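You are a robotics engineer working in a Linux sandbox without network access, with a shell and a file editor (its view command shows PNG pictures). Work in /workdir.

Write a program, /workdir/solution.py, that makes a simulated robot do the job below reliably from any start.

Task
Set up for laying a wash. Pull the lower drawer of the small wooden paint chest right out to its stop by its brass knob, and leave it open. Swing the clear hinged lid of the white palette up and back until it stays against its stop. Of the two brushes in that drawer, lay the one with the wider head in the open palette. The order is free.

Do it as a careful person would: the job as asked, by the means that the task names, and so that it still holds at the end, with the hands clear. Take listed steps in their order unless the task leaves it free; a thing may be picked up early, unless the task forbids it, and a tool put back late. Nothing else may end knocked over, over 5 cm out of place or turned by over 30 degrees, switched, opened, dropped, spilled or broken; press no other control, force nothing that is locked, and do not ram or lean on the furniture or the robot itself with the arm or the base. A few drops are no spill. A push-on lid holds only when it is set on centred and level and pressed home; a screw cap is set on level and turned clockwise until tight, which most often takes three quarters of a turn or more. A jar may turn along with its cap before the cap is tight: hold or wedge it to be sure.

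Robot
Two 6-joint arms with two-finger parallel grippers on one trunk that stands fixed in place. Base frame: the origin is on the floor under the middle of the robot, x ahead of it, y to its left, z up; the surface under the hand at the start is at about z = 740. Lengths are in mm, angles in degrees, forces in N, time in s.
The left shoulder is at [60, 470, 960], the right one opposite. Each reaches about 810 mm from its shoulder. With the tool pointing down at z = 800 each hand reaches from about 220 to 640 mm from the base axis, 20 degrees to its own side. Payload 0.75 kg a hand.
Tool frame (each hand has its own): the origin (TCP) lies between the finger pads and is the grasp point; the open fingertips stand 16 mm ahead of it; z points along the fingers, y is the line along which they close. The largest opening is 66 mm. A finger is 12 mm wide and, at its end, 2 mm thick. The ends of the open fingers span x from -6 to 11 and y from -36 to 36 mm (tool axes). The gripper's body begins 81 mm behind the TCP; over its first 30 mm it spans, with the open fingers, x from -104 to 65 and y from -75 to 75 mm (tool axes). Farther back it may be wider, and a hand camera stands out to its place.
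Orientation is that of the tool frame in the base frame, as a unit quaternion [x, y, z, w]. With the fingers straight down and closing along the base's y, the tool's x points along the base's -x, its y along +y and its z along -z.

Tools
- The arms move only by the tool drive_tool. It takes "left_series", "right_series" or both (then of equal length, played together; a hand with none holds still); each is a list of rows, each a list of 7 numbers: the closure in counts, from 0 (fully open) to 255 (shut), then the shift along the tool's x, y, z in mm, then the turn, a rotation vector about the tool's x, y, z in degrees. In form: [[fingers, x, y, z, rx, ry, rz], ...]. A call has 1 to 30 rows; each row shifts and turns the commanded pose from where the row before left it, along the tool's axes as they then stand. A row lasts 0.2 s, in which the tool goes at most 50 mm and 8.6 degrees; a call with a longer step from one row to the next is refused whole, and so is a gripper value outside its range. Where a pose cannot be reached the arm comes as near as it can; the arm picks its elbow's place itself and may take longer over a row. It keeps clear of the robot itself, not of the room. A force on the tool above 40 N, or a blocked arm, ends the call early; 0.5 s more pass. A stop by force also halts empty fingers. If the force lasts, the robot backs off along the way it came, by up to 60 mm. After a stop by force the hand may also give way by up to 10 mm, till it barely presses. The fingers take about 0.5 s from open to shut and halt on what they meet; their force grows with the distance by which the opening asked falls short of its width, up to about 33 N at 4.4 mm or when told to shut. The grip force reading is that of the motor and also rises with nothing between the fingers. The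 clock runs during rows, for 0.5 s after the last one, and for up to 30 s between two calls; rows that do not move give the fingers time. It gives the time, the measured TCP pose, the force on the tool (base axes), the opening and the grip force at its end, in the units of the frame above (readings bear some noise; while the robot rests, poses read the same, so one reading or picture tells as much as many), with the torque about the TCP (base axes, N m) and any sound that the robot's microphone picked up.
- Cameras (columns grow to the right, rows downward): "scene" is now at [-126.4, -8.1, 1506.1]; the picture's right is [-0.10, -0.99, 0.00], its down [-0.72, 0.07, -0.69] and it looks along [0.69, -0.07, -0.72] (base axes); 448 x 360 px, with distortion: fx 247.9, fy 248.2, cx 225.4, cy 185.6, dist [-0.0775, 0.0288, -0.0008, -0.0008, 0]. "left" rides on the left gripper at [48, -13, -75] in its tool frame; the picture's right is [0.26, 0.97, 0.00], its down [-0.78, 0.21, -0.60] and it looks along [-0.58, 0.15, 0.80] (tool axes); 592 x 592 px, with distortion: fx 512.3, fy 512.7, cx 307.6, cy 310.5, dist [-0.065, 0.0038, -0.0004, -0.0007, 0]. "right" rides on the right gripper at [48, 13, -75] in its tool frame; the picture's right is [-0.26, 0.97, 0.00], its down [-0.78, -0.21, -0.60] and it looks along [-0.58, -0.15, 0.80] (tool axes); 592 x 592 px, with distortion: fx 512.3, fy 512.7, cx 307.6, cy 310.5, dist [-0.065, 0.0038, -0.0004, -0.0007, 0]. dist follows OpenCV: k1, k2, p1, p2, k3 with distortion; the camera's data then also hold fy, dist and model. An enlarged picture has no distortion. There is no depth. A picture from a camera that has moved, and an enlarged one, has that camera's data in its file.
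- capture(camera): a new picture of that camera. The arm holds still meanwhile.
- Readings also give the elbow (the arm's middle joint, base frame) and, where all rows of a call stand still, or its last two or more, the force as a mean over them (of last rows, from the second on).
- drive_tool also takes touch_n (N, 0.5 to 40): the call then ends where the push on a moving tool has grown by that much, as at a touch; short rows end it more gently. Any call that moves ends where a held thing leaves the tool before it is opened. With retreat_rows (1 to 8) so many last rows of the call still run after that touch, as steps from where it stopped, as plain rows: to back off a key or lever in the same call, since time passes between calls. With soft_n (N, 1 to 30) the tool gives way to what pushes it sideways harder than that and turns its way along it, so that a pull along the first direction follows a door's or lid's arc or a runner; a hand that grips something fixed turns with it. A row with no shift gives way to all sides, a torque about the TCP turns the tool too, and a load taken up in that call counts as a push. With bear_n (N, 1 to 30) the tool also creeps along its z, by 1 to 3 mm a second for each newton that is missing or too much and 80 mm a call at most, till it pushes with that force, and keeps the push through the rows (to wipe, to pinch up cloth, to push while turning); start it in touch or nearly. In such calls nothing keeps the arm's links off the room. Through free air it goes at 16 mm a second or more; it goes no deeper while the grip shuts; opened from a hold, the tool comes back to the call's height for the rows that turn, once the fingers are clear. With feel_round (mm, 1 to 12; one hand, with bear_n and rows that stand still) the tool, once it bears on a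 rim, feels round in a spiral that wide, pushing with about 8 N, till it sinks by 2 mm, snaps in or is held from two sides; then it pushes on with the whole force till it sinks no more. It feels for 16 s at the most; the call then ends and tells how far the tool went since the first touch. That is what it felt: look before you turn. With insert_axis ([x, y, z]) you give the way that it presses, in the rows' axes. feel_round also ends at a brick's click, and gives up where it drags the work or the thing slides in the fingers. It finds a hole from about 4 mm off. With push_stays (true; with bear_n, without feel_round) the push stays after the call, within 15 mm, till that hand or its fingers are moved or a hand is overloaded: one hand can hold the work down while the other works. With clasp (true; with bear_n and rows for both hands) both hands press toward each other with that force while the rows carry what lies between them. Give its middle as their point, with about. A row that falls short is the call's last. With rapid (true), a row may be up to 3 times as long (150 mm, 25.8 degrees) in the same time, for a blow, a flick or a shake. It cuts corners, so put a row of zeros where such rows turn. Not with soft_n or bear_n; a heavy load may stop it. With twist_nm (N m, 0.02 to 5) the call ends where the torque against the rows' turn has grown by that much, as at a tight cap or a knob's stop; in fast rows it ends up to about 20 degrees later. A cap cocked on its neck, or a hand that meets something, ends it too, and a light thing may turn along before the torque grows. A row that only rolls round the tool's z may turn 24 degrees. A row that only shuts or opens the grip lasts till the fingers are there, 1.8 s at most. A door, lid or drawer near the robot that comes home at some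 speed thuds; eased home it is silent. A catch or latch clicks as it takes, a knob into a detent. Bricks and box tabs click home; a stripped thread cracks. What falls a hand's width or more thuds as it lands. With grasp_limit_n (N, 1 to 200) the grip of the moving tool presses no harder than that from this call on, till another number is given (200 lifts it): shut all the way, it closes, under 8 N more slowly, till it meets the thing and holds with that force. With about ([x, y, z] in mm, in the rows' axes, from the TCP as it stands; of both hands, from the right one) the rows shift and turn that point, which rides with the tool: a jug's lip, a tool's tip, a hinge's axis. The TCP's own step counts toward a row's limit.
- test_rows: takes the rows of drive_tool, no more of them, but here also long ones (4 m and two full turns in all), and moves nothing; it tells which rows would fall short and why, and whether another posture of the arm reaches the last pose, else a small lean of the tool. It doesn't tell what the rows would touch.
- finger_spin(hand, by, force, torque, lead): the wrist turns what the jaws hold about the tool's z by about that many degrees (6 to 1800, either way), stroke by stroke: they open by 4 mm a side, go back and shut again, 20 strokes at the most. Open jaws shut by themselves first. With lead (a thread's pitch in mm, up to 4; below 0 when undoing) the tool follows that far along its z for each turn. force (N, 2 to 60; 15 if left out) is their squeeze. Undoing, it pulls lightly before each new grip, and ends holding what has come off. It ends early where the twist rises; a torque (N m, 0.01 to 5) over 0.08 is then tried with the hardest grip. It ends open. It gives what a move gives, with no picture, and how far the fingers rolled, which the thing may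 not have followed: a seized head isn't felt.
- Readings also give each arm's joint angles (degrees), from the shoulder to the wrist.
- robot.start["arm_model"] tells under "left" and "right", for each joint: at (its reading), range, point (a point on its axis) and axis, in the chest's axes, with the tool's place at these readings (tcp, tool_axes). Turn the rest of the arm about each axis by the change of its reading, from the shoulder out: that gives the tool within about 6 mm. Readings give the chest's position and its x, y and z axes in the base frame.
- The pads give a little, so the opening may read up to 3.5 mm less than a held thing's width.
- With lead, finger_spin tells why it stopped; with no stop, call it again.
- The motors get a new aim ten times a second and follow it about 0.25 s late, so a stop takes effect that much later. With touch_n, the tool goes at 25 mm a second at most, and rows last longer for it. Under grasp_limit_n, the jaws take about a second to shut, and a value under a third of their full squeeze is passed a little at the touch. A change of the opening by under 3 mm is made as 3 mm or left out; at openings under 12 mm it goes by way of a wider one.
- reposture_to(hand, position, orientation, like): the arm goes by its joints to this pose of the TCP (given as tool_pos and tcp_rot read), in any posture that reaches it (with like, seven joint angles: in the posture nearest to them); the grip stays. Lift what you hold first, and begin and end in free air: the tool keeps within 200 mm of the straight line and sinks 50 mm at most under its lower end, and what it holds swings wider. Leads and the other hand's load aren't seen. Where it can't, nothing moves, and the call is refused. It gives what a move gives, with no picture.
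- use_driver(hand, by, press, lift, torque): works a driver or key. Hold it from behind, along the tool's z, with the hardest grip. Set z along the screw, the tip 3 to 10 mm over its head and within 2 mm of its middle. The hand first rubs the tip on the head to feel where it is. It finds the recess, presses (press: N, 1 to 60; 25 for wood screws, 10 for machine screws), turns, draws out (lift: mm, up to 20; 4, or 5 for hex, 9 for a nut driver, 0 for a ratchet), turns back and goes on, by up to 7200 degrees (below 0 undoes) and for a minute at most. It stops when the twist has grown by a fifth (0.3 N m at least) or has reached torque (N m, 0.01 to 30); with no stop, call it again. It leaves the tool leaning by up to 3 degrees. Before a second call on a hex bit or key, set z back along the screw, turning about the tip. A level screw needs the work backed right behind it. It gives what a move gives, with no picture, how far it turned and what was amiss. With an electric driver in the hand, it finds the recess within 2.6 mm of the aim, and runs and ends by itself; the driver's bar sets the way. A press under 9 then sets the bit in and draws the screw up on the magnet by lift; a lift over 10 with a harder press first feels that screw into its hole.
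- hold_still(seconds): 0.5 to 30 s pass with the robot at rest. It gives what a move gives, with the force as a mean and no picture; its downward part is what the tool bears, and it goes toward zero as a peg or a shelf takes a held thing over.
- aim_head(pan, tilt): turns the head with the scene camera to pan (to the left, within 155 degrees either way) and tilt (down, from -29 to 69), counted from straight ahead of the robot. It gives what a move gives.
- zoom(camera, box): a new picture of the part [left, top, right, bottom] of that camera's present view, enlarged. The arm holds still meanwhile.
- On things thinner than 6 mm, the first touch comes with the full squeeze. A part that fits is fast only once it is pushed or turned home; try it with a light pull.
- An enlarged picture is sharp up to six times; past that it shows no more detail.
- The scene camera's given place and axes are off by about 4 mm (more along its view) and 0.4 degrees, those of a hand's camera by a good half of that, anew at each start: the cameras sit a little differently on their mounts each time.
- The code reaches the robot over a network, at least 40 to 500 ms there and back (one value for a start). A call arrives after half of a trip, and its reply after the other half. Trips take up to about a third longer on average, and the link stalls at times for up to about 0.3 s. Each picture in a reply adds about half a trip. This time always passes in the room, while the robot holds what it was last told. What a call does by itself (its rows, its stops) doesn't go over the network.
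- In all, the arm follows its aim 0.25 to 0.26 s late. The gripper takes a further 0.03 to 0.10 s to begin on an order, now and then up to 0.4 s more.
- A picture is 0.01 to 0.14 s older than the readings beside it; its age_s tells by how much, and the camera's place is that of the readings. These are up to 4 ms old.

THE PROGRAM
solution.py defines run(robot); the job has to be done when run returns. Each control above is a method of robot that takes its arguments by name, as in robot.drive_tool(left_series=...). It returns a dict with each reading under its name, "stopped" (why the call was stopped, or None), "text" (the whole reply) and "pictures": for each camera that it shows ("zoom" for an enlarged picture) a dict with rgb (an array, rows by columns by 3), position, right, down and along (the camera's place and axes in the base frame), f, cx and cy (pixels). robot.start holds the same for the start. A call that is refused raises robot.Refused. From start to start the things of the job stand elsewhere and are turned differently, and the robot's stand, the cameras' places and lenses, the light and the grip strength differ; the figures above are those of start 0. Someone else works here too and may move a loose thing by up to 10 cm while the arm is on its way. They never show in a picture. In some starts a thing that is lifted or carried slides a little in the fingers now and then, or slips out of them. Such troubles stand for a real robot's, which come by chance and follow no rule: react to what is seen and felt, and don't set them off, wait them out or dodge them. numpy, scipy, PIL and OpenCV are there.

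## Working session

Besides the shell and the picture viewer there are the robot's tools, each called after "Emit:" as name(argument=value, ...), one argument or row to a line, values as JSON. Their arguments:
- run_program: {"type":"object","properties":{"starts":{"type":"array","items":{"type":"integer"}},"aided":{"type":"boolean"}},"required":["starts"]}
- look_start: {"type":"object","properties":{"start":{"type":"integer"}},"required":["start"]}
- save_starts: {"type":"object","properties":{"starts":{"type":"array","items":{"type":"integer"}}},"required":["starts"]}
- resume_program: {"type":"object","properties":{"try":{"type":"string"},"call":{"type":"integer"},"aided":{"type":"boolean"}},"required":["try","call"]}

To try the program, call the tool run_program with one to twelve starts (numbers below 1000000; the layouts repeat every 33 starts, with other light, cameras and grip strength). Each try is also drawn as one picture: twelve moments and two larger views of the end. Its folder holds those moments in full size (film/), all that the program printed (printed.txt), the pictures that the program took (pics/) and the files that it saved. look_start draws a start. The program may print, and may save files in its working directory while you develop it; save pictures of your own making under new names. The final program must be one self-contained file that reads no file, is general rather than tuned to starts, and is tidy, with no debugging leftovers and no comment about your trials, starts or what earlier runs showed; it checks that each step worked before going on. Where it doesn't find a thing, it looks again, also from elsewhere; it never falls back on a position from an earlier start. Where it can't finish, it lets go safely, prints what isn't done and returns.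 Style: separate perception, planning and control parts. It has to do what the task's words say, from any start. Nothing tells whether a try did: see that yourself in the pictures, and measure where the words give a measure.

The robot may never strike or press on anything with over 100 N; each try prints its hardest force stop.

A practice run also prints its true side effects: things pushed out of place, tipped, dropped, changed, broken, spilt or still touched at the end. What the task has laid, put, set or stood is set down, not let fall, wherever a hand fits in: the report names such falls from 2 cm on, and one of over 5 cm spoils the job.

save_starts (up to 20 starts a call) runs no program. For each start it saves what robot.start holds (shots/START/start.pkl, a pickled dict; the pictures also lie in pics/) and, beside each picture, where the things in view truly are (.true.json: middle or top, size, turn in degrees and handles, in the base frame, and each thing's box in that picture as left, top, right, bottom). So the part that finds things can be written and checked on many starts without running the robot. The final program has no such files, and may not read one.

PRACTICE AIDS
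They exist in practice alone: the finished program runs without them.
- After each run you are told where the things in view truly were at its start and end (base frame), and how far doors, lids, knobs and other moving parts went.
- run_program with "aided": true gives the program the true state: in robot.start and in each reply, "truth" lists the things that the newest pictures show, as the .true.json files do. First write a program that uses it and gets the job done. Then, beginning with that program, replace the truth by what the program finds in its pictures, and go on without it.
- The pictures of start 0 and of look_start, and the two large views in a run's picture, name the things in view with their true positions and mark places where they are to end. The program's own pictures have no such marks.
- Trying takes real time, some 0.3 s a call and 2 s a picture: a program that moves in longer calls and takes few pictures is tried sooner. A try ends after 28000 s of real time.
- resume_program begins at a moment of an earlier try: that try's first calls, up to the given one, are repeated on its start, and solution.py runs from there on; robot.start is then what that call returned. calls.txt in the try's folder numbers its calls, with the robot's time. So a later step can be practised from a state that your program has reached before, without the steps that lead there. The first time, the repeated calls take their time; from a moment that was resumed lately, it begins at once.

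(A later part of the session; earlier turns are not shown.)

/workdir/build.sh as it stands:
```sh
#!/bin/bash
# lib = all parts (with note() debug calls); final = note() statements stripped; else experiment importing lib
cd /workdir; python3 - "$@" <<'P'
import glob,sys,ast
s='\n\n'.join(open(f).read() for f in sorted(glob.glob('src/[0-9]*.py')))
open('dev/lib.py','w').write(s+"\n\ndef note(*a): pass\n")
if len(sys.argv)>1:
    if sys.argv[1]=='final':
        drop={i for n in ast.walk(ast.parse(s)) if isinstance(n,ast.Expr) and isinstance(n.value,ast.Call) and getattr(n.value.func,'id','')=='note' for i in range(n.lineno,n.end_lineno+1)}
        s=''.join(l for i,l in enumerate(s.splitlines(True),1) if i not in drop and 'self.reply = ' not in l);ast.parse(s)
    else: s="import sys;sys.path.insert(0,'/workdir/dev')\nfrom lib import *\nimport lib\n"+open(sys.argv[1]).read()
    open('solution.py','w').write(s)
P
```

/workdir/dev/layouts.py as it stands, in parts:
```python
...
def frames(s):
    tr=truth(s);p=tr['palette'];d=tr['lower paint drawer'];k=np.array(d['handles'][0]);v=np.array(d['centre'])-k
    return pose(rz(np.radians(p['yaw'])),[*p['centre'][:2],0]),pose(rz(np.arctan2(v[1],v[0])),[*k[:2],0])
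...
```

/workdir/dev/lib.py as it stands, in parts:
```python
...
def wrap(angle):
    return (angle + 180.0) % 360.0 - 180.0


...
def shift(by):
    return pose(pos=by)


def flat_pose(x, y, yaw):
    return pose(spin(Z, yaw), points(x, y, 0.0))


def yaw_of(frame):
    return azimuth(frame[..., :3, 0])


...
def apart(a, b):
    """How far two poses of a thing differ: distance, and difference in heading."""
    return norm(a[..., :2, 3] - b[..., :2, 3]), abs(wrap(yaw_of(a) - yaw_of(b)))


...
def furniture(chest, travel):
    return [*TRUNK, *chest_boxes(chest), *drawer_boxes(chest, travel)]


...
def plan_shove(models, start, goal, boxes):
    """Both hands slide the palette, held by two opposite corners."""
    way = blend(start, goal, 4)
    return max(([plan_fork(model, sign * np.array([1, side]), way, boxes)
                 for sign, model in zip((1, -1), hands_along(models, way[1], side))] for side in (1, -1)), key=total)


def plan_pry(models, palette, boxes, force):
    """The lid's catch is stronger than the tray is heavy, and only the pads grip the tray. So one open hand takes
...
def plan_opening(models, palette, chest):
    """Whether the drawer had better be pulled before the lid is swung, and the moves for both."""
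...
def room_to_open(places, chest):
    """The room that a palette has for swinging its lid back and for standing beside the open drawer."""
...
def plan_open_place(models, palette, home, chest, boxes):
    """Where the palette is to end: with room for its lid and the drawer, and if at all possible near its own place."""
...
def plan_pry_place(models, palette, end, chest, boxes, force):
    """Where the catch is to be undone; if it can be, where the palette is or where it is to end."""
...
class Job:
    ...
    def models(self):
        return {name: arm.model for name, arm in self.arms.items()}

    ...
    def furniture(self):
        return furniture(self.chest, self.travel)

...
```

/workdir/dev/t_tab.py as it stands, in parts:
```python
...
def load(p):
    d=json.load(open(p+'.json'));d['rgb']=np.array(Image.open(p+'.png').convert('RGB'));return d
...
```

```bash
cd /workdir && ./build.sh && cat > dev/t_mc.py <<'E'
from lib import *
from layouts import frames
import sys,time,os,glob,pickle
def model_sets():
    out=[]
    for d in sorted(glob.glob('/workdir/runs/07[01]_*')):
        fs=sorted(glob.glob(d+'/job*.pkl'),key=lambda f:int(f.split('job')[-1][:-4]))
        j,ms=pickle.load(open(fs[-1],'rb'));j0,_=pickle.load(open(fs[0],'rb'))
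        p,c=frames(int(d.split('start')[1])%33)
        out.append((ms,j0['home'][:3,3]-p[:3,3],wrap(yaw_of(j0['home'])-yaw_of(p)),j0['chest'][:3,3]-c[:3,3]))
    return out
if __name__=='__main__':
    S=model_sets();pickle.dump(S,open('/workdir/dev/models.pkl','wb'))
    np.set_printoptions(suppress=True,precision=1,linewidth=200)
    for ms,dp,dy,dc in S: print(dp[:2],round(dy,1),dc[:2],ms['right'].offsets,ms['right'].shoulder)
E
cd dev && python3 t_mc.py; diff ../bak/ctx7b/2_planning.py ../bak/ctx7_layout6/2_planning.py; diff ../bak/ctx7b/4_job.py ../bak/ctx7_layout6/4_job.py
```

```text
[-2.8  1.2] -0.7 [-8.7  1.7] [-1.2  0.1 -0.9  3.8  3.4 -0.1] [  64.9 -472.3  959.1]
[-1.6 -3.9] 0.4 [-5.6 -2.1] [-0.5  0.3  0.1  0.1  1.8 -2.3] [  60.6 -470.5  959.1]
[1.8 5.8] 0.4 [-1.3  9.2] [-0.9 -0.   0.3  2.6 -2.5 -0.5] [  55.3 -465.3  959.7]
[-10.1   8.7] -0.3 [-16.4  11.6] [ 1.6  0.6 -0.5 -4.3  0.6 -0.7] [  50.8 -458.7  958.6]
[-2.9  1.3] 0.3 [-4.1  6.6] [ 0.9  0.2 -0.1 -1.2 -0.5  0.2] [  60.7 -472.5  959.1]
[-4.3  0.6] -0.1 [-13.3   1.5] [-1.1 -0.2  0.4  2.1 -0.  -0. ] [  53.8 -467.   958.8]
[ 0.1 -1.7] 0.1 [0.7 2.5] [ 0.5  0.3 -0.1 -0.7 -0.7 -1.8] [  61.6 -474.2  959.4]
[6.1 0.6] -0.3 [0.7 0.9] [-0.6 -0.1  0.   1.9 -1.9 -1. ] [  59.1 -469.1  959.1]
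[0.6 4.8] -0.4 [0.4 1.6] [ 0.1  0.3  0.2 -2.  -0.6 -0.5] [  56.7 -461.7  959.3]
[-5.  -2.7] -0.1 [-9.1 -2.3] [ 0.1  0.3 -0.3 -1.4  1.7 -1.2] [  56.3 -469.2  959. ]
[ 9.7 -1.9] -0.5 [11.1 -7.1] [-0.7  0.  -0.1  2.6 -0.4 -0.6] [  70.9 -472.4  959. ]
[0.2 2.3] -0.3 [-0.8  0.5] [-0.5 -0.1  0.3  0.5 -0.5 -2.4] [  58.  -467.4  958.8]
[-6.5 -4.4] -0.0 [-11.   -3.4] [-0.2  0.1 -0.3  1.6 -0.7  2.7] [  51.  -477.3  958.8]
[0.3 5.6] -0.1 [-0.2  6. ] [ 0.6  0.2  0.2 -1.9  2.1 -1.4] [  69.2 -463.5  959.3]
[-0.3 -0.4] 0.6 [-4.2  3.5] [-0.7 -0.3  0.4  3.1  0.1  3.6] [  66.2 -472.7  959.8]
[-3.6  4.6] 0.7 [-5.7  8.4] [-0.7  0.   0.3  3.3  1.8  1.7] [  67.5 -470.   960.6]
[ 0.6 -0.2] -0.1 [-2.  -0.1] [ 1.6  0.5 -0.6 -3.9 -0.2 -1.1] [  61.9 -471.   958.5]
[11.6 -2.9] -0.1 [11.1 -7.7] [ 1.   0.3 -0.3 -3.3  0.2  1.5] [  70.2 -471.5  960.1]
[6.2 0.8] 0.3 [9.8 1.1] [-0.8 -0.1  0.5  1.7 -0.4 -3.6] [  66.9 -469.2  960. ]
[ 6.8 -0.1] 0.5 [6.8 0.3] [-0.3  0.   0.1  0.9 -0.8 -2. ] [  65.7 -471.6  959.4]
[-5.8 -0.4] -0.2 [-10.5   3.8] [ 0.3  0.2  0.1 -1.  -0.8  1.4] [  52.9 -470.3  959.7]
[5.8 2.2] -0.6 [1.8 0.2] [ 0.7  1.1 -0.6 -4.1 -1.1  3.5] [  55.8 -462.8  960.1]
[1.6 1.5] -0.0 [1.2 0.7] [-1.2 -0.2  0.2  3.9  0.2 -0.1] [  64.  -474.2  959.9]
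[-4.6 -9.1] -0.9 [-12.2  -7.6] [-1.2 -0.1 -0.4  3.6  3.4  0.3] [  62.6 -479.1  958.8]
215c215
< # ---- the palette between both hands ----
---
> # ---- holds on the palette ----
244a245,261
> def plan_drag(models, start, goal, angle, boxes):
>     """One hand slides the palette, held across the tab of the shut lid or by the open tray's front wall.
>     The path runs: above, off, on at each pose of the way, off, above."""
>     way = blend(start, goal, 5)
>     if angle:
>         dip, roll, lean = grid((90, 75, 105, 60, 120), (0, 180), (0, -8, 8))
>         on = pose(spin(Y, lean) @ tool_rot(90, dip, roll), [RIM_HALF[0], 0, TRAY_TOP - 18])
>     else:
>         dip, roll, lean = grid((66, 54, 42), (0, 180), (0,))
>         on = pose(tool_rot(180, dip, roll), [TAB_X - 6, 0, LID_Z[0] - 3])
>     on, off, above = on @ shift(-TIP * Z), shift(30 * Z), shift(80 * Z)
>     tools = through(above @ start @ on, off @ start @ on, way @ on[:, None], off @ goal @ on, above @ goal @ on)
>     work = [*ROOM, *palette_boxes(np.array([start, start, *way, goal, goal]), angle)]
>     cost = abs(dip - 90) * 0.1 + abs(lean) * 0.5
>     return max((best_path(model, tools, FULL_OPENING, boxes, work, cost) for model in models.values()), key=score_of)
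> 
> 
317c334
<     heading, dip = grid((0, -10, 10), (28, 36, 44, 52))
---
>     heading, dip, lean = grid((0, -10, 10, -20, 20), (28, 36, 44, 52), (0, -20, 20, -35, 35))
319c336
<     on = pose(tool_rot(heading, dip)[:, None], points(-travels - 3, 0, KNOB_Z))
---
>     on = pose((spin(X, lean) @ tool_rot(heading, dip))[:, None], points(-travels - 3, 0, KNOB_Z))
322c339
<     cost = abs(heading) * 0.4 + (dip - 28) * 0.25 - 8
---
>     cost = abs(heading) * 0.4 + (dip - 28) * 0.25 + abs(lean) * 0.2 - 8
344a362,366
> def is_in_place(palette, home):
>     distance, turn = apart(palette, home)
>     return distance < FARTHEST_SHIFT and turn < FARTHEST_TURN
> 
> 
358,359c380,381
< def room_to_open(places, chest):
<     """The room that a palette has for swinging its lid back and for standing beside the open drawer."""
---
> def room_to_stand(places, chest):
>     """The room that an open palette has beside the robot, the chest and the open drawer."""
365,366c387
<     fixed, drawer = [DECK, *chest_boxes(chest)], open_drawer(chest)
<     trays = Box(places, (*-TRAY_HALF, 0), (*TRAY_HALF, 0))
---
>     drawer, trays = open_drawer(chest), Box(places, (*-TRAY_HALF, 0), (*TRAY_HALF, 0))
368c389,395
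<     return np.min([separation(palette_boxes(places, 0)[-2:], fixed), *map(behind, fixed), beside_drawer + 5], 0)
---
>     return np.min([*map(behind, [DECK, *chest_boxes(chest)]), beside_drawer + 5], 0)
> 
> 
> def room_to_open(places, chest):
>     """The same, with the room that the lid has for swinging up."""
>     swinging = separation(palette_boxes(places, 0)[-2:], [DECK, *chest_boxes(chest)])
>     return np.minimum(room_to_stand(places, chest), swinging)
438a466,492
> 
> 
> def first_drag(models, palette, goals, angle, boxes):
>     moves = (plan_drag(models, palette, goal, angle, boxes) for goal in goals)
>     return next((move for move in moves if move.score > -np.inf), None)
> 
> 
> def plan_fetch(models, palette, chest, boxes):
>     """A drag that brings the shut palette within easy reach of both hands; None where that is needless or fails."""
>     if total(plan_shove(models, palette, palette, boxes)) > -np.inf:
>         return None
>     places = places_around(palette, 240, 30, np.arange(-30, 31, 15))
>     places = places[(separation(palette_boxes(places, 0)[-2:], boxes) > 25) & supported(places, palette, chest)]
>     handy = (spot for spot in places[mismatch(places, palette).argsort()]
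>              if shortfall(plan_shove(models, spot, spot, boxes)) > -5)
>     return first_drag(models, palette, handy, 0, boxes)
> 
> 
> def plan_return(models, palette, home, chest, boxes):
>     """A drag that takes the open palette back near its own place; None where that is needless or fails."""
>     if is_in_place(palette, home):
>         return None
>     places = places_around(home, FARTHEST_SHIFT - 4, 4, np.arange(-24, 25, 3))
>     room = room_to_stand(places, chest)
>     worth = np.minimum(room, 25) + 0.1 * np.minimum(room_to_open(places, chest), 0)
>     worth -= 0.02 * mismatch(places, palette) + np.maximum(np.transpose(apart(places, home)) - [25, 12], 0).sum(1)
>     return first_drag(models, palette, places[room > 0][np.argsort(-worth[room > 0])[:200]], LID_STOP, boxes)
213c213
<     def approach(self, moves):
---
>     def approach(self, moves, opening=FULL_OPENING):
215c215
<             self.begin(move, FULL_OPENING)
---
>             self.begin(move, opening)
249a250,262
>     def drag(self, move):
>         moves, width = [move], TRAY_WALL if self.lid_angle else TAB_WIDTH
>         opening = min(width + 24, FULL_OPENING)
>         note("drag", move, self.arms[move.name].model.tool(move.joints[-1]))
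>         self.approach(moves, opening)
>         self.motion.arrive(at(moves, 2), 5)
>         if abs(self.motion.jaws(move.name, 0) + 1 - width) > 2.9:
>             raise Trouble("the fingers missed the palette")
>         note("hold", self.arms[move.name].width)
>         self.motion.arrive(at(moves, slice(3, -2)), 6, within=4)
>         self.motion.jaws(move.name, opening)
>         self.motion.arrive(at(moves, [-2, -1]), 8, within=10)
> 
452,455c465,477
<             return self.calibrate
<         if not self.lid_angle:
<             return self.open_up if self.unlatched else self.unlatch
<         return self.move_brush if self.pulled else self.pull
---
>             self.calibrate()
>         elif move := (plan_return(self.models, self.palette, self.home, self.chest, self.furniture())
>                       if self.lid_angle else plan_fetch(self.models, self.palette, self.chest, self.furniture())):
>             self.leave()
>             self.drag(move)
>         elif self.lid_angle and self.pulled:
>             self.move_brush()
>         elif self.lid_angle:
>             self.pull()
>         elif self.unlatched:
>             self.open_up()
>         else:
>             self.unlatch()
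476c498
<             job.next_step()()
---
>             job.next_step()
```

```bash
cd /workdir && PYTHONPATH=dev python3 dev/layouts.py && ls v/a.png
```

```text
Traceback (most recent call last):
  File "/workdir/dev/layouts.py", line 1, in <module>
    import json,glob,cv2
ModuleNotFoundError: No module named 'cv2'
```

```bash
cd /workdir && python3 dev/layouts.py && ls v/a.png; cat > dev/t_all.py <<'E'
from lib import *
from layouts import frames
import sys,time,os,pickle
S=pickle.load(open('/workdir/dev/models.pkl','rb'))
F=float(os.environ.get("F",20));K=int(os.environ.get("K",4));K0=int(os.environ.get("K0",0))
sc=lambda mv:' '.join('%s%.0f'%(m.name[0],m.score) for m in mv)
rel=lambda a,b:'(%4.0f %4.0f %3.0f)'%(*(a-b)[:2,3],wrap(yaw_of(a)-yaw_of(b)))
def scene(s,k):
    ms,dp,dy,dc=S[(5*s+k)%len(S)];p,c=frames(s)
    return ms,shift(dp)@p@flat_pose(0,0,dy),shift(dc)@c
def one(a):
    s,k=a;ms,p,c=scene(s,k);B=furniture(c,0);t=time.time()
    o='%2d/%d %4.0f %4.0f %4.0f '%(s,k,*p[:2,3],yaw_of(p))
    try:
        e=plan_open_place(ms,p,p,c,B);o+='end'+rel(e,p)
        y=plan_pry_place(ms,p,e,c,B,F);o+=' pry'+rel(y,p)
        e=plan_open_place(ms,y,p,c,B);o+=' end'+rel(e,p)+' d%.0f room%.0f'%(apart(e,p)[0],room_to_open(e,c))
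        o+=' | pry '+sc(plan_pry(ms,y,B,F))+(lambda r:' %s '%('DRAWER1' if r[0] else 'lid1')+sc(r[1]))(plan_opening(ms,e,c))
        for a,b in ((p,y),(y,e)):
            if sum(apart(a,b))>1:o+=' shove '+sc(plan_shove(ms,a,b,B))
    except Trouble as x: o+=' FAIL '+str(x)
    return o+' %.0fs'%(time.time()-t)
if __name__=='__main__':
    from multiprocessing import Pool
    for r in Pool(2).imap(one,[(s,k) for s in [int(a) for a in sys.argv[1:]] or range(33) for k in range(K0,K0+K)]): print(r,flush=True)
E
cd dev && (K=4 timeout 560 python3 t_all.py > ../v/all.txt; cat ../v/all.txt | cut -c1-190)
```

```text
v/a.png
 0/0  444  -76  174 end( -40   16 -16) pry( -40   16 -16) end( -40   16 -16) d43 room7 | pry l23 r23 DRAWER1 r17 r17 shove l23 r23 2s
 0/1  445  -81  175 end( -40   16 -16) pry( -40   16 -16) end( -40   16 -16) d43 room8 | pry l24 r23 DRAWER1 r15 r17 shove l21 r23 2s
 0/2  449  -71  175 end( -36   24 -20) pry( -36   24 -20) end( -36   24 -20) d43 room8 | pry l23 r23 DRAWER1 r16 r17 shove l21 r21 2s
 0/3  437  -68  175 end( -40   16 -16) pry( -40   16 -16) end( -40   16 -16) d43 room6 | pry l23 r23 DRAWER1 r13 r17 shove l22 r23 2s
 1/0  415  104  -55 end(  16    0   0) pry(   0    0   0) end(  16    0   0) d16 room20 | pry r22 l23 lid1 r28 r19 shove r24 l23 2s
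 1/1  419  101  -55 end(  12    0   0) pry(   0    0   0) end(  12    0   0) d12 room20 | pry r22 l23 lid1 r27 r18 shove r24 l23 2s
 1/2  425  104  -55 end(   0    0   0) pry(   0    0   0) end(   0    0   0) d0 room15 | pry r22 l23 lid1 r28 r18 2s
 1/3  420  108  -55 end(   0    0   0) pry(   0    0   0) end(   0    0   0) d0 room9 | pry r22 l23 lid1 r27 r20 2s
 2/0  399  109 -172 end(   0    0   0) pry(   0    0  12) end(   0    0  12) d0 room62 | pry r23 l23 lid1 r26 l18 shove r23 l23 3s
 2/1  389  113 -172 end(   0    0   0) pry(   0    0  12) end(   0    0  12) d0 room52 | pry r23 l23 lid1 r26 l17 shove r23 l23 3s
 2/2  383  107 -172 end(   0    0   0) pry(   0    0  12) end(   0    0  12) d0 room45 | pry r23 l23 lid1 r26 l17 shove r22 l23 3s
 2/3  389  117 -172 end(   0    0   0) pry(   0    0  12) end(   0    0  12) d0 room52 | pry r23 l23 lid1 r27 l17 shove r22 l23 3s
 3/0  388  185 -112 end(   0    0   0) pry(   0    0 -12) end(   0    0 -12) d0 room15 | pry r21 l21 lid1 r27 r18 l37 shove r12 l21 4s
 3/1  393  180 -113 end(   0    0   0) pry(   0    0 -12) end(   0    0 -12) d0 room19 | pry r21 l21 lid1 r27 r18 l37 shove r12 l21 4s
 3/2  404  177 -113 end(   0    0   0) pry(   0    0 -12) end(   0    0 -12) d0 room31 | pry r21 l22 lid1 r27 r18 l37 shove r11 l20 4s
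 3/3  398  181 -113 end(   0    0   0) pry(   0    0 -12) end(   0    0 -12) d0 room25 | pry r21 l21 lid1 r27 r18 l37 shove r10 l20 5s
 4/0  333   19 -178 end(   0    0   0) pry(  35    0  24) end(  35    0  24) d35 room20 | pry r23 l23 lid1 r27 r26 l39 shove r-6 l23 37s
 4/1  345   21 -179 end(   0    0   0) pry(  35    0  24) end(  35    0  24) d35 room33 | pry r23 l23 lid1 r26 r26 l40 shove r4 l23 21s
 4/2  341   20 -178 end(   0    0   0) pry(  35    0  24) end(  35    0  24) d35 room27 | pry r23 l23 lid1 r27 r26 l39 shove r2 l23 25s
 4/3  334   10 -179 end(   0    0   0) pry(  35    0  24) end(  35    0  24) d35 room23 | pry r23 l23 lid1 r27 r26 l39 shove r-7 l23 40s
 5/0  394  211  -65 end(   0    0 -14) pry(   0    0   0) end(   0    0 -14) d0 room25 | pry r22 l23 lid1 r22 r24 l38 shove r17 l18 4s
 5/1  398  221  -65 end(   0    0 -12) pry(   0    0   0) end(   0    0 -12) d0 room23 | pry r22 l23 lid1 r25 r24 l39 shove r20 l18 5s
 5/2  386  224  -65 end(   8    0 -12) pry(   0    0   0) end(   8    0 -12) d8 room21 | pry r22 l23 lid1 r22 r24 l34 shove r19 l14 5s
 5/3  393  216  -65 end(   0    0 -14) pry(   0    0   0) end(   0    0 -14) d0 room23 | pry r22 l23 lid1 r23 r24 l38 shove r15 l18 4s
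 6/0  291  364  107  FAIL there is no place where the palette can stand open 1s
 6/1  297  367  107  FAIL there is no place where the palette can stand open 1s
 6/2  292  371  107  FAIL there is no place where the palette can stand open 1s
 6/3  286  363  107  FAIL there is no place where the palette can stand open 1s
 7/0  405  183   90 end(   0    0   0) pry(   0  -35  24) end(   0  -35  24) d35 room36 | pry l21 r25 lid1 r26 l30 r40 shove l20 r6 9s
 7/1  399  177   90 end(   0    0   0) pry(   0  -35  24) end(   0  -35  24) d35 room29 | pry l21 r25 lid1 r26 l30 r40 shove l21 r-0 14s
 7/2  405  187   90 end(   0    0   0) pry(   0    0  24) end(   0    0  24) d0 room36 | pry l21 r25 lid1 r26 l11 shove l20 r7 7s
 7/3  405  181   91 end(   0    0   0) pry(   0  -35  24) end(   0  -35  24) d35 room35 | pry l21 r25 lid1 r26 l30 r40 shove l19 r8 9s
 8/0  466  -11 -174 end( -64  144   8) pry(   0    0   0) end( -64  144   8) d158 room20 | pry r23 l20 lid1 r27 l24 shove r22 l19 4s
 8/1  477  -14 -174 end( -48  144   8) pry(   0    0   0) end( -48  144   8) d152 room21 | pry r23 l20 lid1 r27 l26 shove r22 l19 3s
 8/2  471  -10 -174 end( -64  144   8) pry(   0    0   0) end( -64  144   8) d158 room22 | pry r23 l20 lid1 r27 l26 shove r22 l19 3s
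 8/3  472  -11 -173 end( -64  144   8) pry(   0    0   0) end( -64  144   8) d158 room21 | pry r23 l20 lid1 r27 l26 shove r22 l19 3s
 9/0  411   31  106 end( -24   36  14) pry(   0    0   0) end( -24   36  14) d43 room2 | pry l21 r23 lid1 r24 l25 r40 shove l23 r23 4s
 9/1  407   30  107 end( -24   36  16) pry(   0    0   0) end( -24   36  16) d43 room3 | pry l21 r23 lid1 r24 l24 r40 shove l23 r23 4s
 9/2  400   20  106 end( -24   36  14) pry(   0    0   0) end( -24   36  14) d43 room-3 | pry l21 r22 lid1 r24 l25 r40 shove l23 r21 4s
 9/3  402   30  106 end( -24   36  14) pry(   0    0   0) end( -24   36  14) d43 room-1 | pry l21 r22 lid1 r24 l25 r40 shove l23 r21 4s
10/0  452   -1  -70 end(  -4   20   0) pry(   0    0   0) end(  -4   20   0) d20 room20 | pry r22 l19 lid1 r21 r21 shove r21 l19 2s
10/1  440    2  -70 end(  -8   20   0) pry(   0    0   0) end(  -8   20   0) d22 room20 | pry r23 l19 lid1 r23 r22 shove r21 l19 2s
10/2  447   -6  -70 end(  -8   16   2) pry(   0    0   0) end(  -8   16   2) d18 room20 | pry r22 l19 lid1 r23 r23 shove r21 l19 3s
10/3  446   -6  -70 end(  -4   20   0) pry(   0    0   0) end(  -4   20   0) d20 room20 | pry r22 l19 lid1 r23 r22 shove r21 l19 2s
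11/0  514  202  -87 end(   0    0   0) pry(   0    0  12) end(   0    0  12) d0 room82 | pry r20 l19 lid1 r21 r18 l25 shove r17 l15 5s
11/1  509  206  -87 end(   0    0   0) pry(   0    0   0) end(   0    0   0) d0 room98 | pry r16 l15 lid1 r22 r13 l17 4s
11/2  503  198  -87 end(   0    0   0) pry(   0    0   0) end(   0    0   0) d0 room95 | pry r17 l15 lid1 r24 r15 l19 3s
11/3  518  199  -87 end(   0    0   0) pry(   0    0   0) end(   0    0   0) d0 room99 | pry r16 l14 lid1 r22 r13 l20 4s
12/0  391  139 -161 end(   0    0   0) pry(   0    0   0) end(   0    0   0) d0 room55 | pry r23 l23 lid1 r27 l18 2s
12/1  397  149 -161 end(   0    0   0) pry(   0    0   0) end(   0    0   0) d0 room62 | pry r23 l23 lid1 r27 l18 2s
12/2  397  143 -160 end(   0    0   0) pry(   0    0   0) end(   0    0   0) d0 room60 | pry r23 l23 lid1 r27 l18 2s
12/3  393  148 -160 end(   0    0   0) pry(   0    0   0) end(   0    0   0) d0 room57 | pry r23 l23 lid1 r27 l17 2s
13/0  399  100   32 end(  12   24 -18) pry(   0    0   0) end(  12   24 -18) d27 room20 | pry l21 r23 lid1 r27 r16 shove l23 r23 3s
13/1  393  104   32 end(   8   32 -22) pry(   0    0   0) end(   8   32 -22) d33 room21 | pry l21 r24 lid1 r27 r24 shove l23 r23 3s
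13/2  394  103   33 end(   8   32 -22) pry(   0    0   0) end(   8   32 -22) d33 room21 | pry l21 r24 lid1 r27 r16 shove l23 r24 2s
13/3  381  103   32 end(  16   36 -22) pry(   0    0   0) end(  16   36 -22) d39 room18 | pry l21 r24 lid1 r27 r16 shove l23 r24 3s
14/0  416  100   28 end(   0    0 -10) pry(   0    0   0) end(   0    0 -10) d0 room20 | pry l21 r24 lid1 r28 r16 shove l23 r23 3s
14/1  409   90   27 end(   8    0  -8) pry(   0    0   0) end(   8    0  -8) d8 room20 | pry l21 r23 lid1 r28 l24 r39 shove l23 r23 4s
14/2  411  100   27 end(   0    0 -12) pry(   0    0   0) end(   0    0 -12) d0 room21 | pry l21 r24 lid1 r27 r16 shove l23 r23 3s
14/3  412   95   28 end(   4    0 -10) pry(   0    0   0) end(   4    0 -10) d4 room20 | pry l21 r24 lid1 r28 r16 shove l23 r23 3s
15/0  406  229 -128 end(   0    0   0) pry(   0    0   0) end(   0    0   0) d0 room33 | pry r21 l23 lid1 r26 r17 l41 3s
15/1  413  221 -128 end(   0    0   0) pry(   0    0   0) end(   0    0   0) d0 room40 | pry r21 l23 lid1 r26 r16 l37 3s
15/2  412  221 -128 end(   0    0   0) pry(   0    0   0) end(   0    0   0) d0 room39 | pry r21 l23 lid1 r26 r17 l41 3s
15/3  416  218 -128 end(   0    0   0) pry(   0    0   0) end(   0    0   0) d0 room43 | pry r21 l23 lid1 r26 r16 l41 3s
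16/0  405   37 -110 end( -16   20   0) pry(   0    0   0) end( -16   20   0) d26 room20 | pry r21 l22 lid1 r26 r28 l37 shove r21 l21 5s
16/1  399   29 -110 end(  -4   24 -14) pry(   0    0   0) end(  -4   24 -14) d24 room21 | pry r21 l22 lid1 r27 r24 l41 shove r22 l21 3s
16/2  414   30 -110 end( -20    4   0) pry(   0    0   0) end( -20    4   0) d20 room21 | pry r21 l23 lid1 r26 r30 l38 shove r22 l22 5s
16/3  404   34 -110 end( -16   24   0) pry(   0    0   0) end( -16   24   0) d29 room20 | pry r21 l22 lid1 r26 r28 l37 shove r21 l21 4s
17/0  380   50  -93 end(   0    0   0) pry(   0    0 -12) end(   0    0 -12) d0 room19 | pry r21 l17 lid1 r28 r30 l37 shove r19 l-0 17s
17/1  380   44  -92 end(   0    0   0) pry(   0    0 -12) end(   0    0 -12) d0 room19 | pry r20 l16 lid1 r28 r29 l39 shove r18 l-2 22s
17/2  376   49  -92 end(   0    0   0) pry(   0    0 -12) end(   0    0 -12) d0 room16 | pry r21 l15 lid1 r28 r30 l38 shove r18 l-6 22s
17/3  381   44  -93 end(   0    0   0) pry(   0    0 -12) end(   0    0 -12) d0 room19 | pry r21 l17 lid1 r28 r30 l39 shove r18 l0 17s
18/0  477   77 -173 end(   0    0   0) pry(   0    0   0) end(   0    0   0) d0 room35 | pry r23 l21 lid1 r28 l20 1s
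18/1  478   76 -172 end(   0    0   0) pry(   0    0   0) end(   0    0   0) d0 room35 | pry r23 l21 lid1 r28 l20 2s
18/2  465   76 -173 end(   0    0   0) pry(   0    0   0) end(   0    0   0) d0 room29 | pry r23 l20 lid1 r27 l20 1s
18/3  477   78 -174 end(   0    0   0) pry(   0    0   0) end(   0    0   0) d0 room35 | pry r23 l20 lid1 r27 l20 1s
19/0  453    9   27 end( -12   16   0) pry(   0    0   0) end( -12   16   0) d20 room21 | pry l21 r23 lid1 r27 l24 shove l23 r23 3s
19/1  455   19   27 end(  -8   16   0) pry(   0    0   0) end(  -8   16   0) d18 room20 | pry l21 r23 lid1 r27 l24 shove l23 r23 3s
19/2  456   14   28 end( -16   12   0) pry(   0    0   0) end( -16   12   0) d20 room20 | pry l21 r23 lid1 r27 l24 shove l23 r23 3s
19/3  460   24   28 end( -12   16   0) pry(   0    0   0) end( -12   16   0) d20 room21 | pry l21 r23 lid1 r26 l24 shove l23 r23 3s
20/0  445  181   -2 end(   0    0   0) pry(   0    0  36) end(   0    0  22) d0 room46 | pry l21 r24 lid1 r23 l25 r39 shove l22 r24 shove l23 r24 8s
20/1  444  181   -2 end(   0    0   0) pry(   0    0  24) end(   0    0  24) d0 room42 | pry l19 r24 lid1 r23 l26 r39 shove l21 r24 4s
20/2  448  178   -2 end(   0    0   0) pry(   0    0  36) end(   0    0  22) d0 room49 | pry l21 r24 lid1 r22 l25 r39 shove l21 r24 shove l23 r24 8s
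20/3  454  181   -2 end(   0    0   0) pry(   0    0  36) end(   0    0  22) d0 room56 | pry l21 r23 lid1 r21 l25 r39 shove l22 r23 shove l23 r23 8s
21/0  366  -29   12 end(  -8    0 -12) pry(   0    0  12) end(  -8    0 -12) d8 room3 | pry l21 r22 lid1 r27 l19 shove l23 r21 shove l23 r14 4s
21/1  381  -28   12 end( -12    4 -12) pry(   0    0  12) end( -12    4 -12) d13 room13 | pry l21 r23 lid1 r27 l19 shove l23 r21 shove l23 r18 4s
21/2  371  -24   12 end(  -8    4 -12) pry(   0    0  12) end(  -8    4 -12) d9 room6 | pry l21 r23 lid1 r27 l19 shove l23 r22 shove l23 r15 4s
21/3  365  -30   12 end(  -8    0 -12) pry(   0    0  12) end(  -8    0 -12) d8 room2 | pry l21 r22 lid1 r27 l19 shove l23 r22 shove l23 r13 4s
22/0  396   18 -140 end( -16   36  20) pry(   0    0   0) end( -16   36  20) d39 room7 | pry r22 l22 lid1 r26 r24 l41 shove r23 l22 4s
22/1  392   23 -140 end( -12   40  20) pry(   0    0   0) end( -12   40  20) d42 room7 | pry r22 l22 lid1 r26 r25 l41 shove r23 l21 4s
22/2  397   18 -141 end( -16   32  22) pry(   0    0   0) end( -16   32  22) d36 room8 | pry r22 l23 lid1 r26 r24 l41 shove r23 l21 4s
22/3  408   15 -141 end( -20   32  22) pry(   0    0   0) end( -20   32  22) d38 room15 | pry r22 l23 lid1 r26 r25 l41 shove r23 l22 4s
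23/0  421   -7  -10 end(   0   40 -24) pry(   0   40 -24) end(   0   40 -24) d40 room7 | pry r21 l23 lid1 r27 r21 shove r22 l22 2s
23/1  408   -7  -11 end( -40    8   6) pry(   0    0 -12) end(   4   40 -24) d40 room-2 | pry r21 l23 lid1 r27 r21 shove r23 l23 shove r22 l23 4s
23/2  420   -5  -12 end(   0   40 -24) pry(   0   40 -24) end(   0   40 -24) d40 room5 | pry r21 l23 lid1 r27 r21 shove r22 l22 2s
23/3  416   -6  -11 end(   4   40 -24) pry(   4   40 -24) end(   4   40 -24) d40 room5 | pry r21 l23 lid1 r27 r21 shove r23 l22 2s
24/0  404  152 -107 end(   0    0   0) FAIL the hands cannot get at the palette's corners 1s
24/1  405  147 -106 end(   0    0   0) pry(   0    0  36) end(   0    0  22) d0 room49 | pry r23 l23 lid1 r27 r27 l37 shove r-22 l16 shove r17 l23 21s
24/2  409  157 -106 end(   0    0   0) pry(   0    0  36) end(   0    0  22) d0 room52 | pry r23 l23 lid1 r25 r32 l36 shove r-11 l17 shove r17 l23 20s
24/3  397  160 -106 end(   0    0   0) FAIL the hands cannot get at the palette's corners 1s
25/0  425   18   27 end( -40    0 -24) pry(   0    0   0) end( -40    0 -24) d40 room20 | pry l21 r23 lid1 r26 l19 shove l23 r22 3s
25/1  429   15   27 end( -32   -8 -22) pry(   0    0   0) end( -32   -8 -22) d33 room20 | pry l21 r23 lid1 r24 l19 shove l23 r23 2s
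25/2  435   18   27 end( -40    0 -22) pry(   0    0   0) end( -40    0 -22) d40 room22 | pry l21 r23 lid1 r25 l19 shove l23 r23 3s
25/3  430   22   27 end( -32    0 -24) pry(   0    0   0) end( -32    0 -24) d32 room20 | pry l21 r23 lid1 r26 l19 shove l23 r22 3s
26/0  401  -37  -90 end( -24   16 -14) pry( -24   16 -14) end( -24   16 -14) d29 room16 | pry r21 l16 lid1 r26 r30 l39 shove r19 l14 6s
26/1  391  -33  -90 end( -24   20 -10) pry(   0    0 -24) end( -16   28 -18) d32 room10 | pry r21 l23 lid1 r26 r29 l39 shove r18 l6 shove r23 l18 20s
26/2  385  -39  -90 end( -24   16 -10) pry(  35    0 -24) end( -16   32 -16) d36 room6 | pry r21 l23 lid1 r26 r29 l39 shove r18 l-1 shove r23 l14 31s
26/3  391  -29  -90 end( -24   16 -10) pry(   0    0 -12) end( -20   28 -14) d34 room11 | pry r21 l18 lid1 r27 r30 l39 shove r18 l6 shove r23 l14 22s
27/0  399  212 -141 end(   0    0   0) pry(   0    0   0) end(   0    0   0) d0 room34 | pry r19 l23 lid1 r27 r14 l41 3s
27/1  404  207 -142 end(   0    0   0) pry(   0    0   0) end(   0    0   0) d0 room39 | pry r18 l23 lid1 r27 r14 l41 4s
27/2  415  204 -142 end(   0    0   0) pry(   0    0   0) end(   0    0   0) d0 room43 | pry r19 l23 lid1 r27 r20 l41 3s
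27/3  409  208 -142 end(   0    0   0) pry(   0    0   0) end(   0    0   0) d0 room44 | pry r18 l23 lid1 r27 r17 l41 3s
28/0  404  170  174 end(   0    0   0) pry(   0    0  24) end(   0    0  24) d0 room65 | pry r22 l23 lid1 r26 l18 shove r19 l23 4s
28/1  416  172  173 end(   0    0   0) pry(   0    0  24) end(   0    0  24) d0 room71 | pry r22 l23 lid1 r25 l21 shove r21 l23 4s
28/2  412  171  174 end(   0    0   0) pry(   0    0  24) end(   0    0  24) d0 room71 | pry r23 l23 lid1 r26 l18 shove r21 l23 4s
28/3  405  161  173 end(   0    0   0) pry(   0    0  24) end(   0    0  24) d0 room66 | pry r23 l23 lid1 r26 l18 shove r18 l23 5s
29/0  473  152  -65 end(   0    0   0) pry(   0    0   0) end(   0    0   0) d0 room58 | pry r22 l23 lid1 r27 r26 l15 3s
29/1  477  162  -65 end(   0    0   0) pry(   0    0   0) end(   0    0   0) d0 room59 | pry r22 l23 lid1 r25 r25 l18 3s
29/2  465  165  -65 end(   0    0   0) pry(   0    0   0) end(   0    0   0) d0 room57 | pry r22 l23 lid1 r27 r26 l14 3s
29/3  472  157  -65 end(   0    0   0) pry(   0    0   0) end(   0    0   0) d0 room61 | pry r22 l23 lid1 r26 r26 l17 3s
30/0  408   70    3 end(   0    0  -8) pry(   0    0  12) end(   0    0  12) d0 room17 | pry l18 r23 lid1 r26 r16 shove l23 r23 3s
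30/1  414   73    3 end(   0    0 -10) pry(   0    0  12) end(   0    0  12) d0 room19 | pry l18 r23 lid1 r25 r16 shove l23 r23 4s
30/2  409   77    3 end(   0    0  -6) pry(   0    0  12) end(   0    0  12) d0 room20 | pry l18 r23 lid1 r26 r16 shove l23 r23 3s
30/3  403   69    3 end(   0    0  -8) pry(   0    0  12) end(   0    0  12) d0 room13 | pry l19 r23 lid1 r27 r16 shove l23 r23 4s
31/0  555  161  -62 end(   0    0   0) pry(   0    0   0) end(   0    0   0) d0 room29 | pry r21 l19 lid1 r22 l13 1s
31/1  549  155  -62 end(   0    0   0) pry(   0    0   0) end(   0    0   0) d0 room26 | pry r21 l20 lid1 r22 r27 l27 2s
31/2  555  165  -62 end(   0    0   0) pry(   0    0   0) end(   0    0   0) d0 room30 | pry r21 l19 lid1 r24 l13 1s
31/3  555  159  -61 end(   0    0   0) pry(   0    0   0) end(   0    0   0) d0 room26 | pry r21 l19 lid1 r23 l14 1s
32/0  445  138   83 end(   0   16  12) pry(   0    0  36) end(  -4    8  20) d9 room20 | pry l21 r24 lid1 r26 l15 shove l14 r19 shove l22 r24 6s
32/1  456  135   83 end(   0    8  14) pry(   0    0  36) end(  -8    0  22) d8 room21 | pry l21 r24 lid1 r26 l31 r39 shove l12 r23 shove l22 r24 7s
32/2  450  139   83 end(   0   12  14) pry(   0    0  36) end(  -8    4  22) d9 room21 | pry l21 r24 lid1 r26 l31 r39 shove l13 r21 shove l23 r24 7s
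32/3  451  138   84 end(   0   12  14) pry(   0    0  36) end(  -4    8  20) d9 room21 | pry l21 r24 lid1 r26 l16 shove l14 r22 shove l22 r24 6s
```

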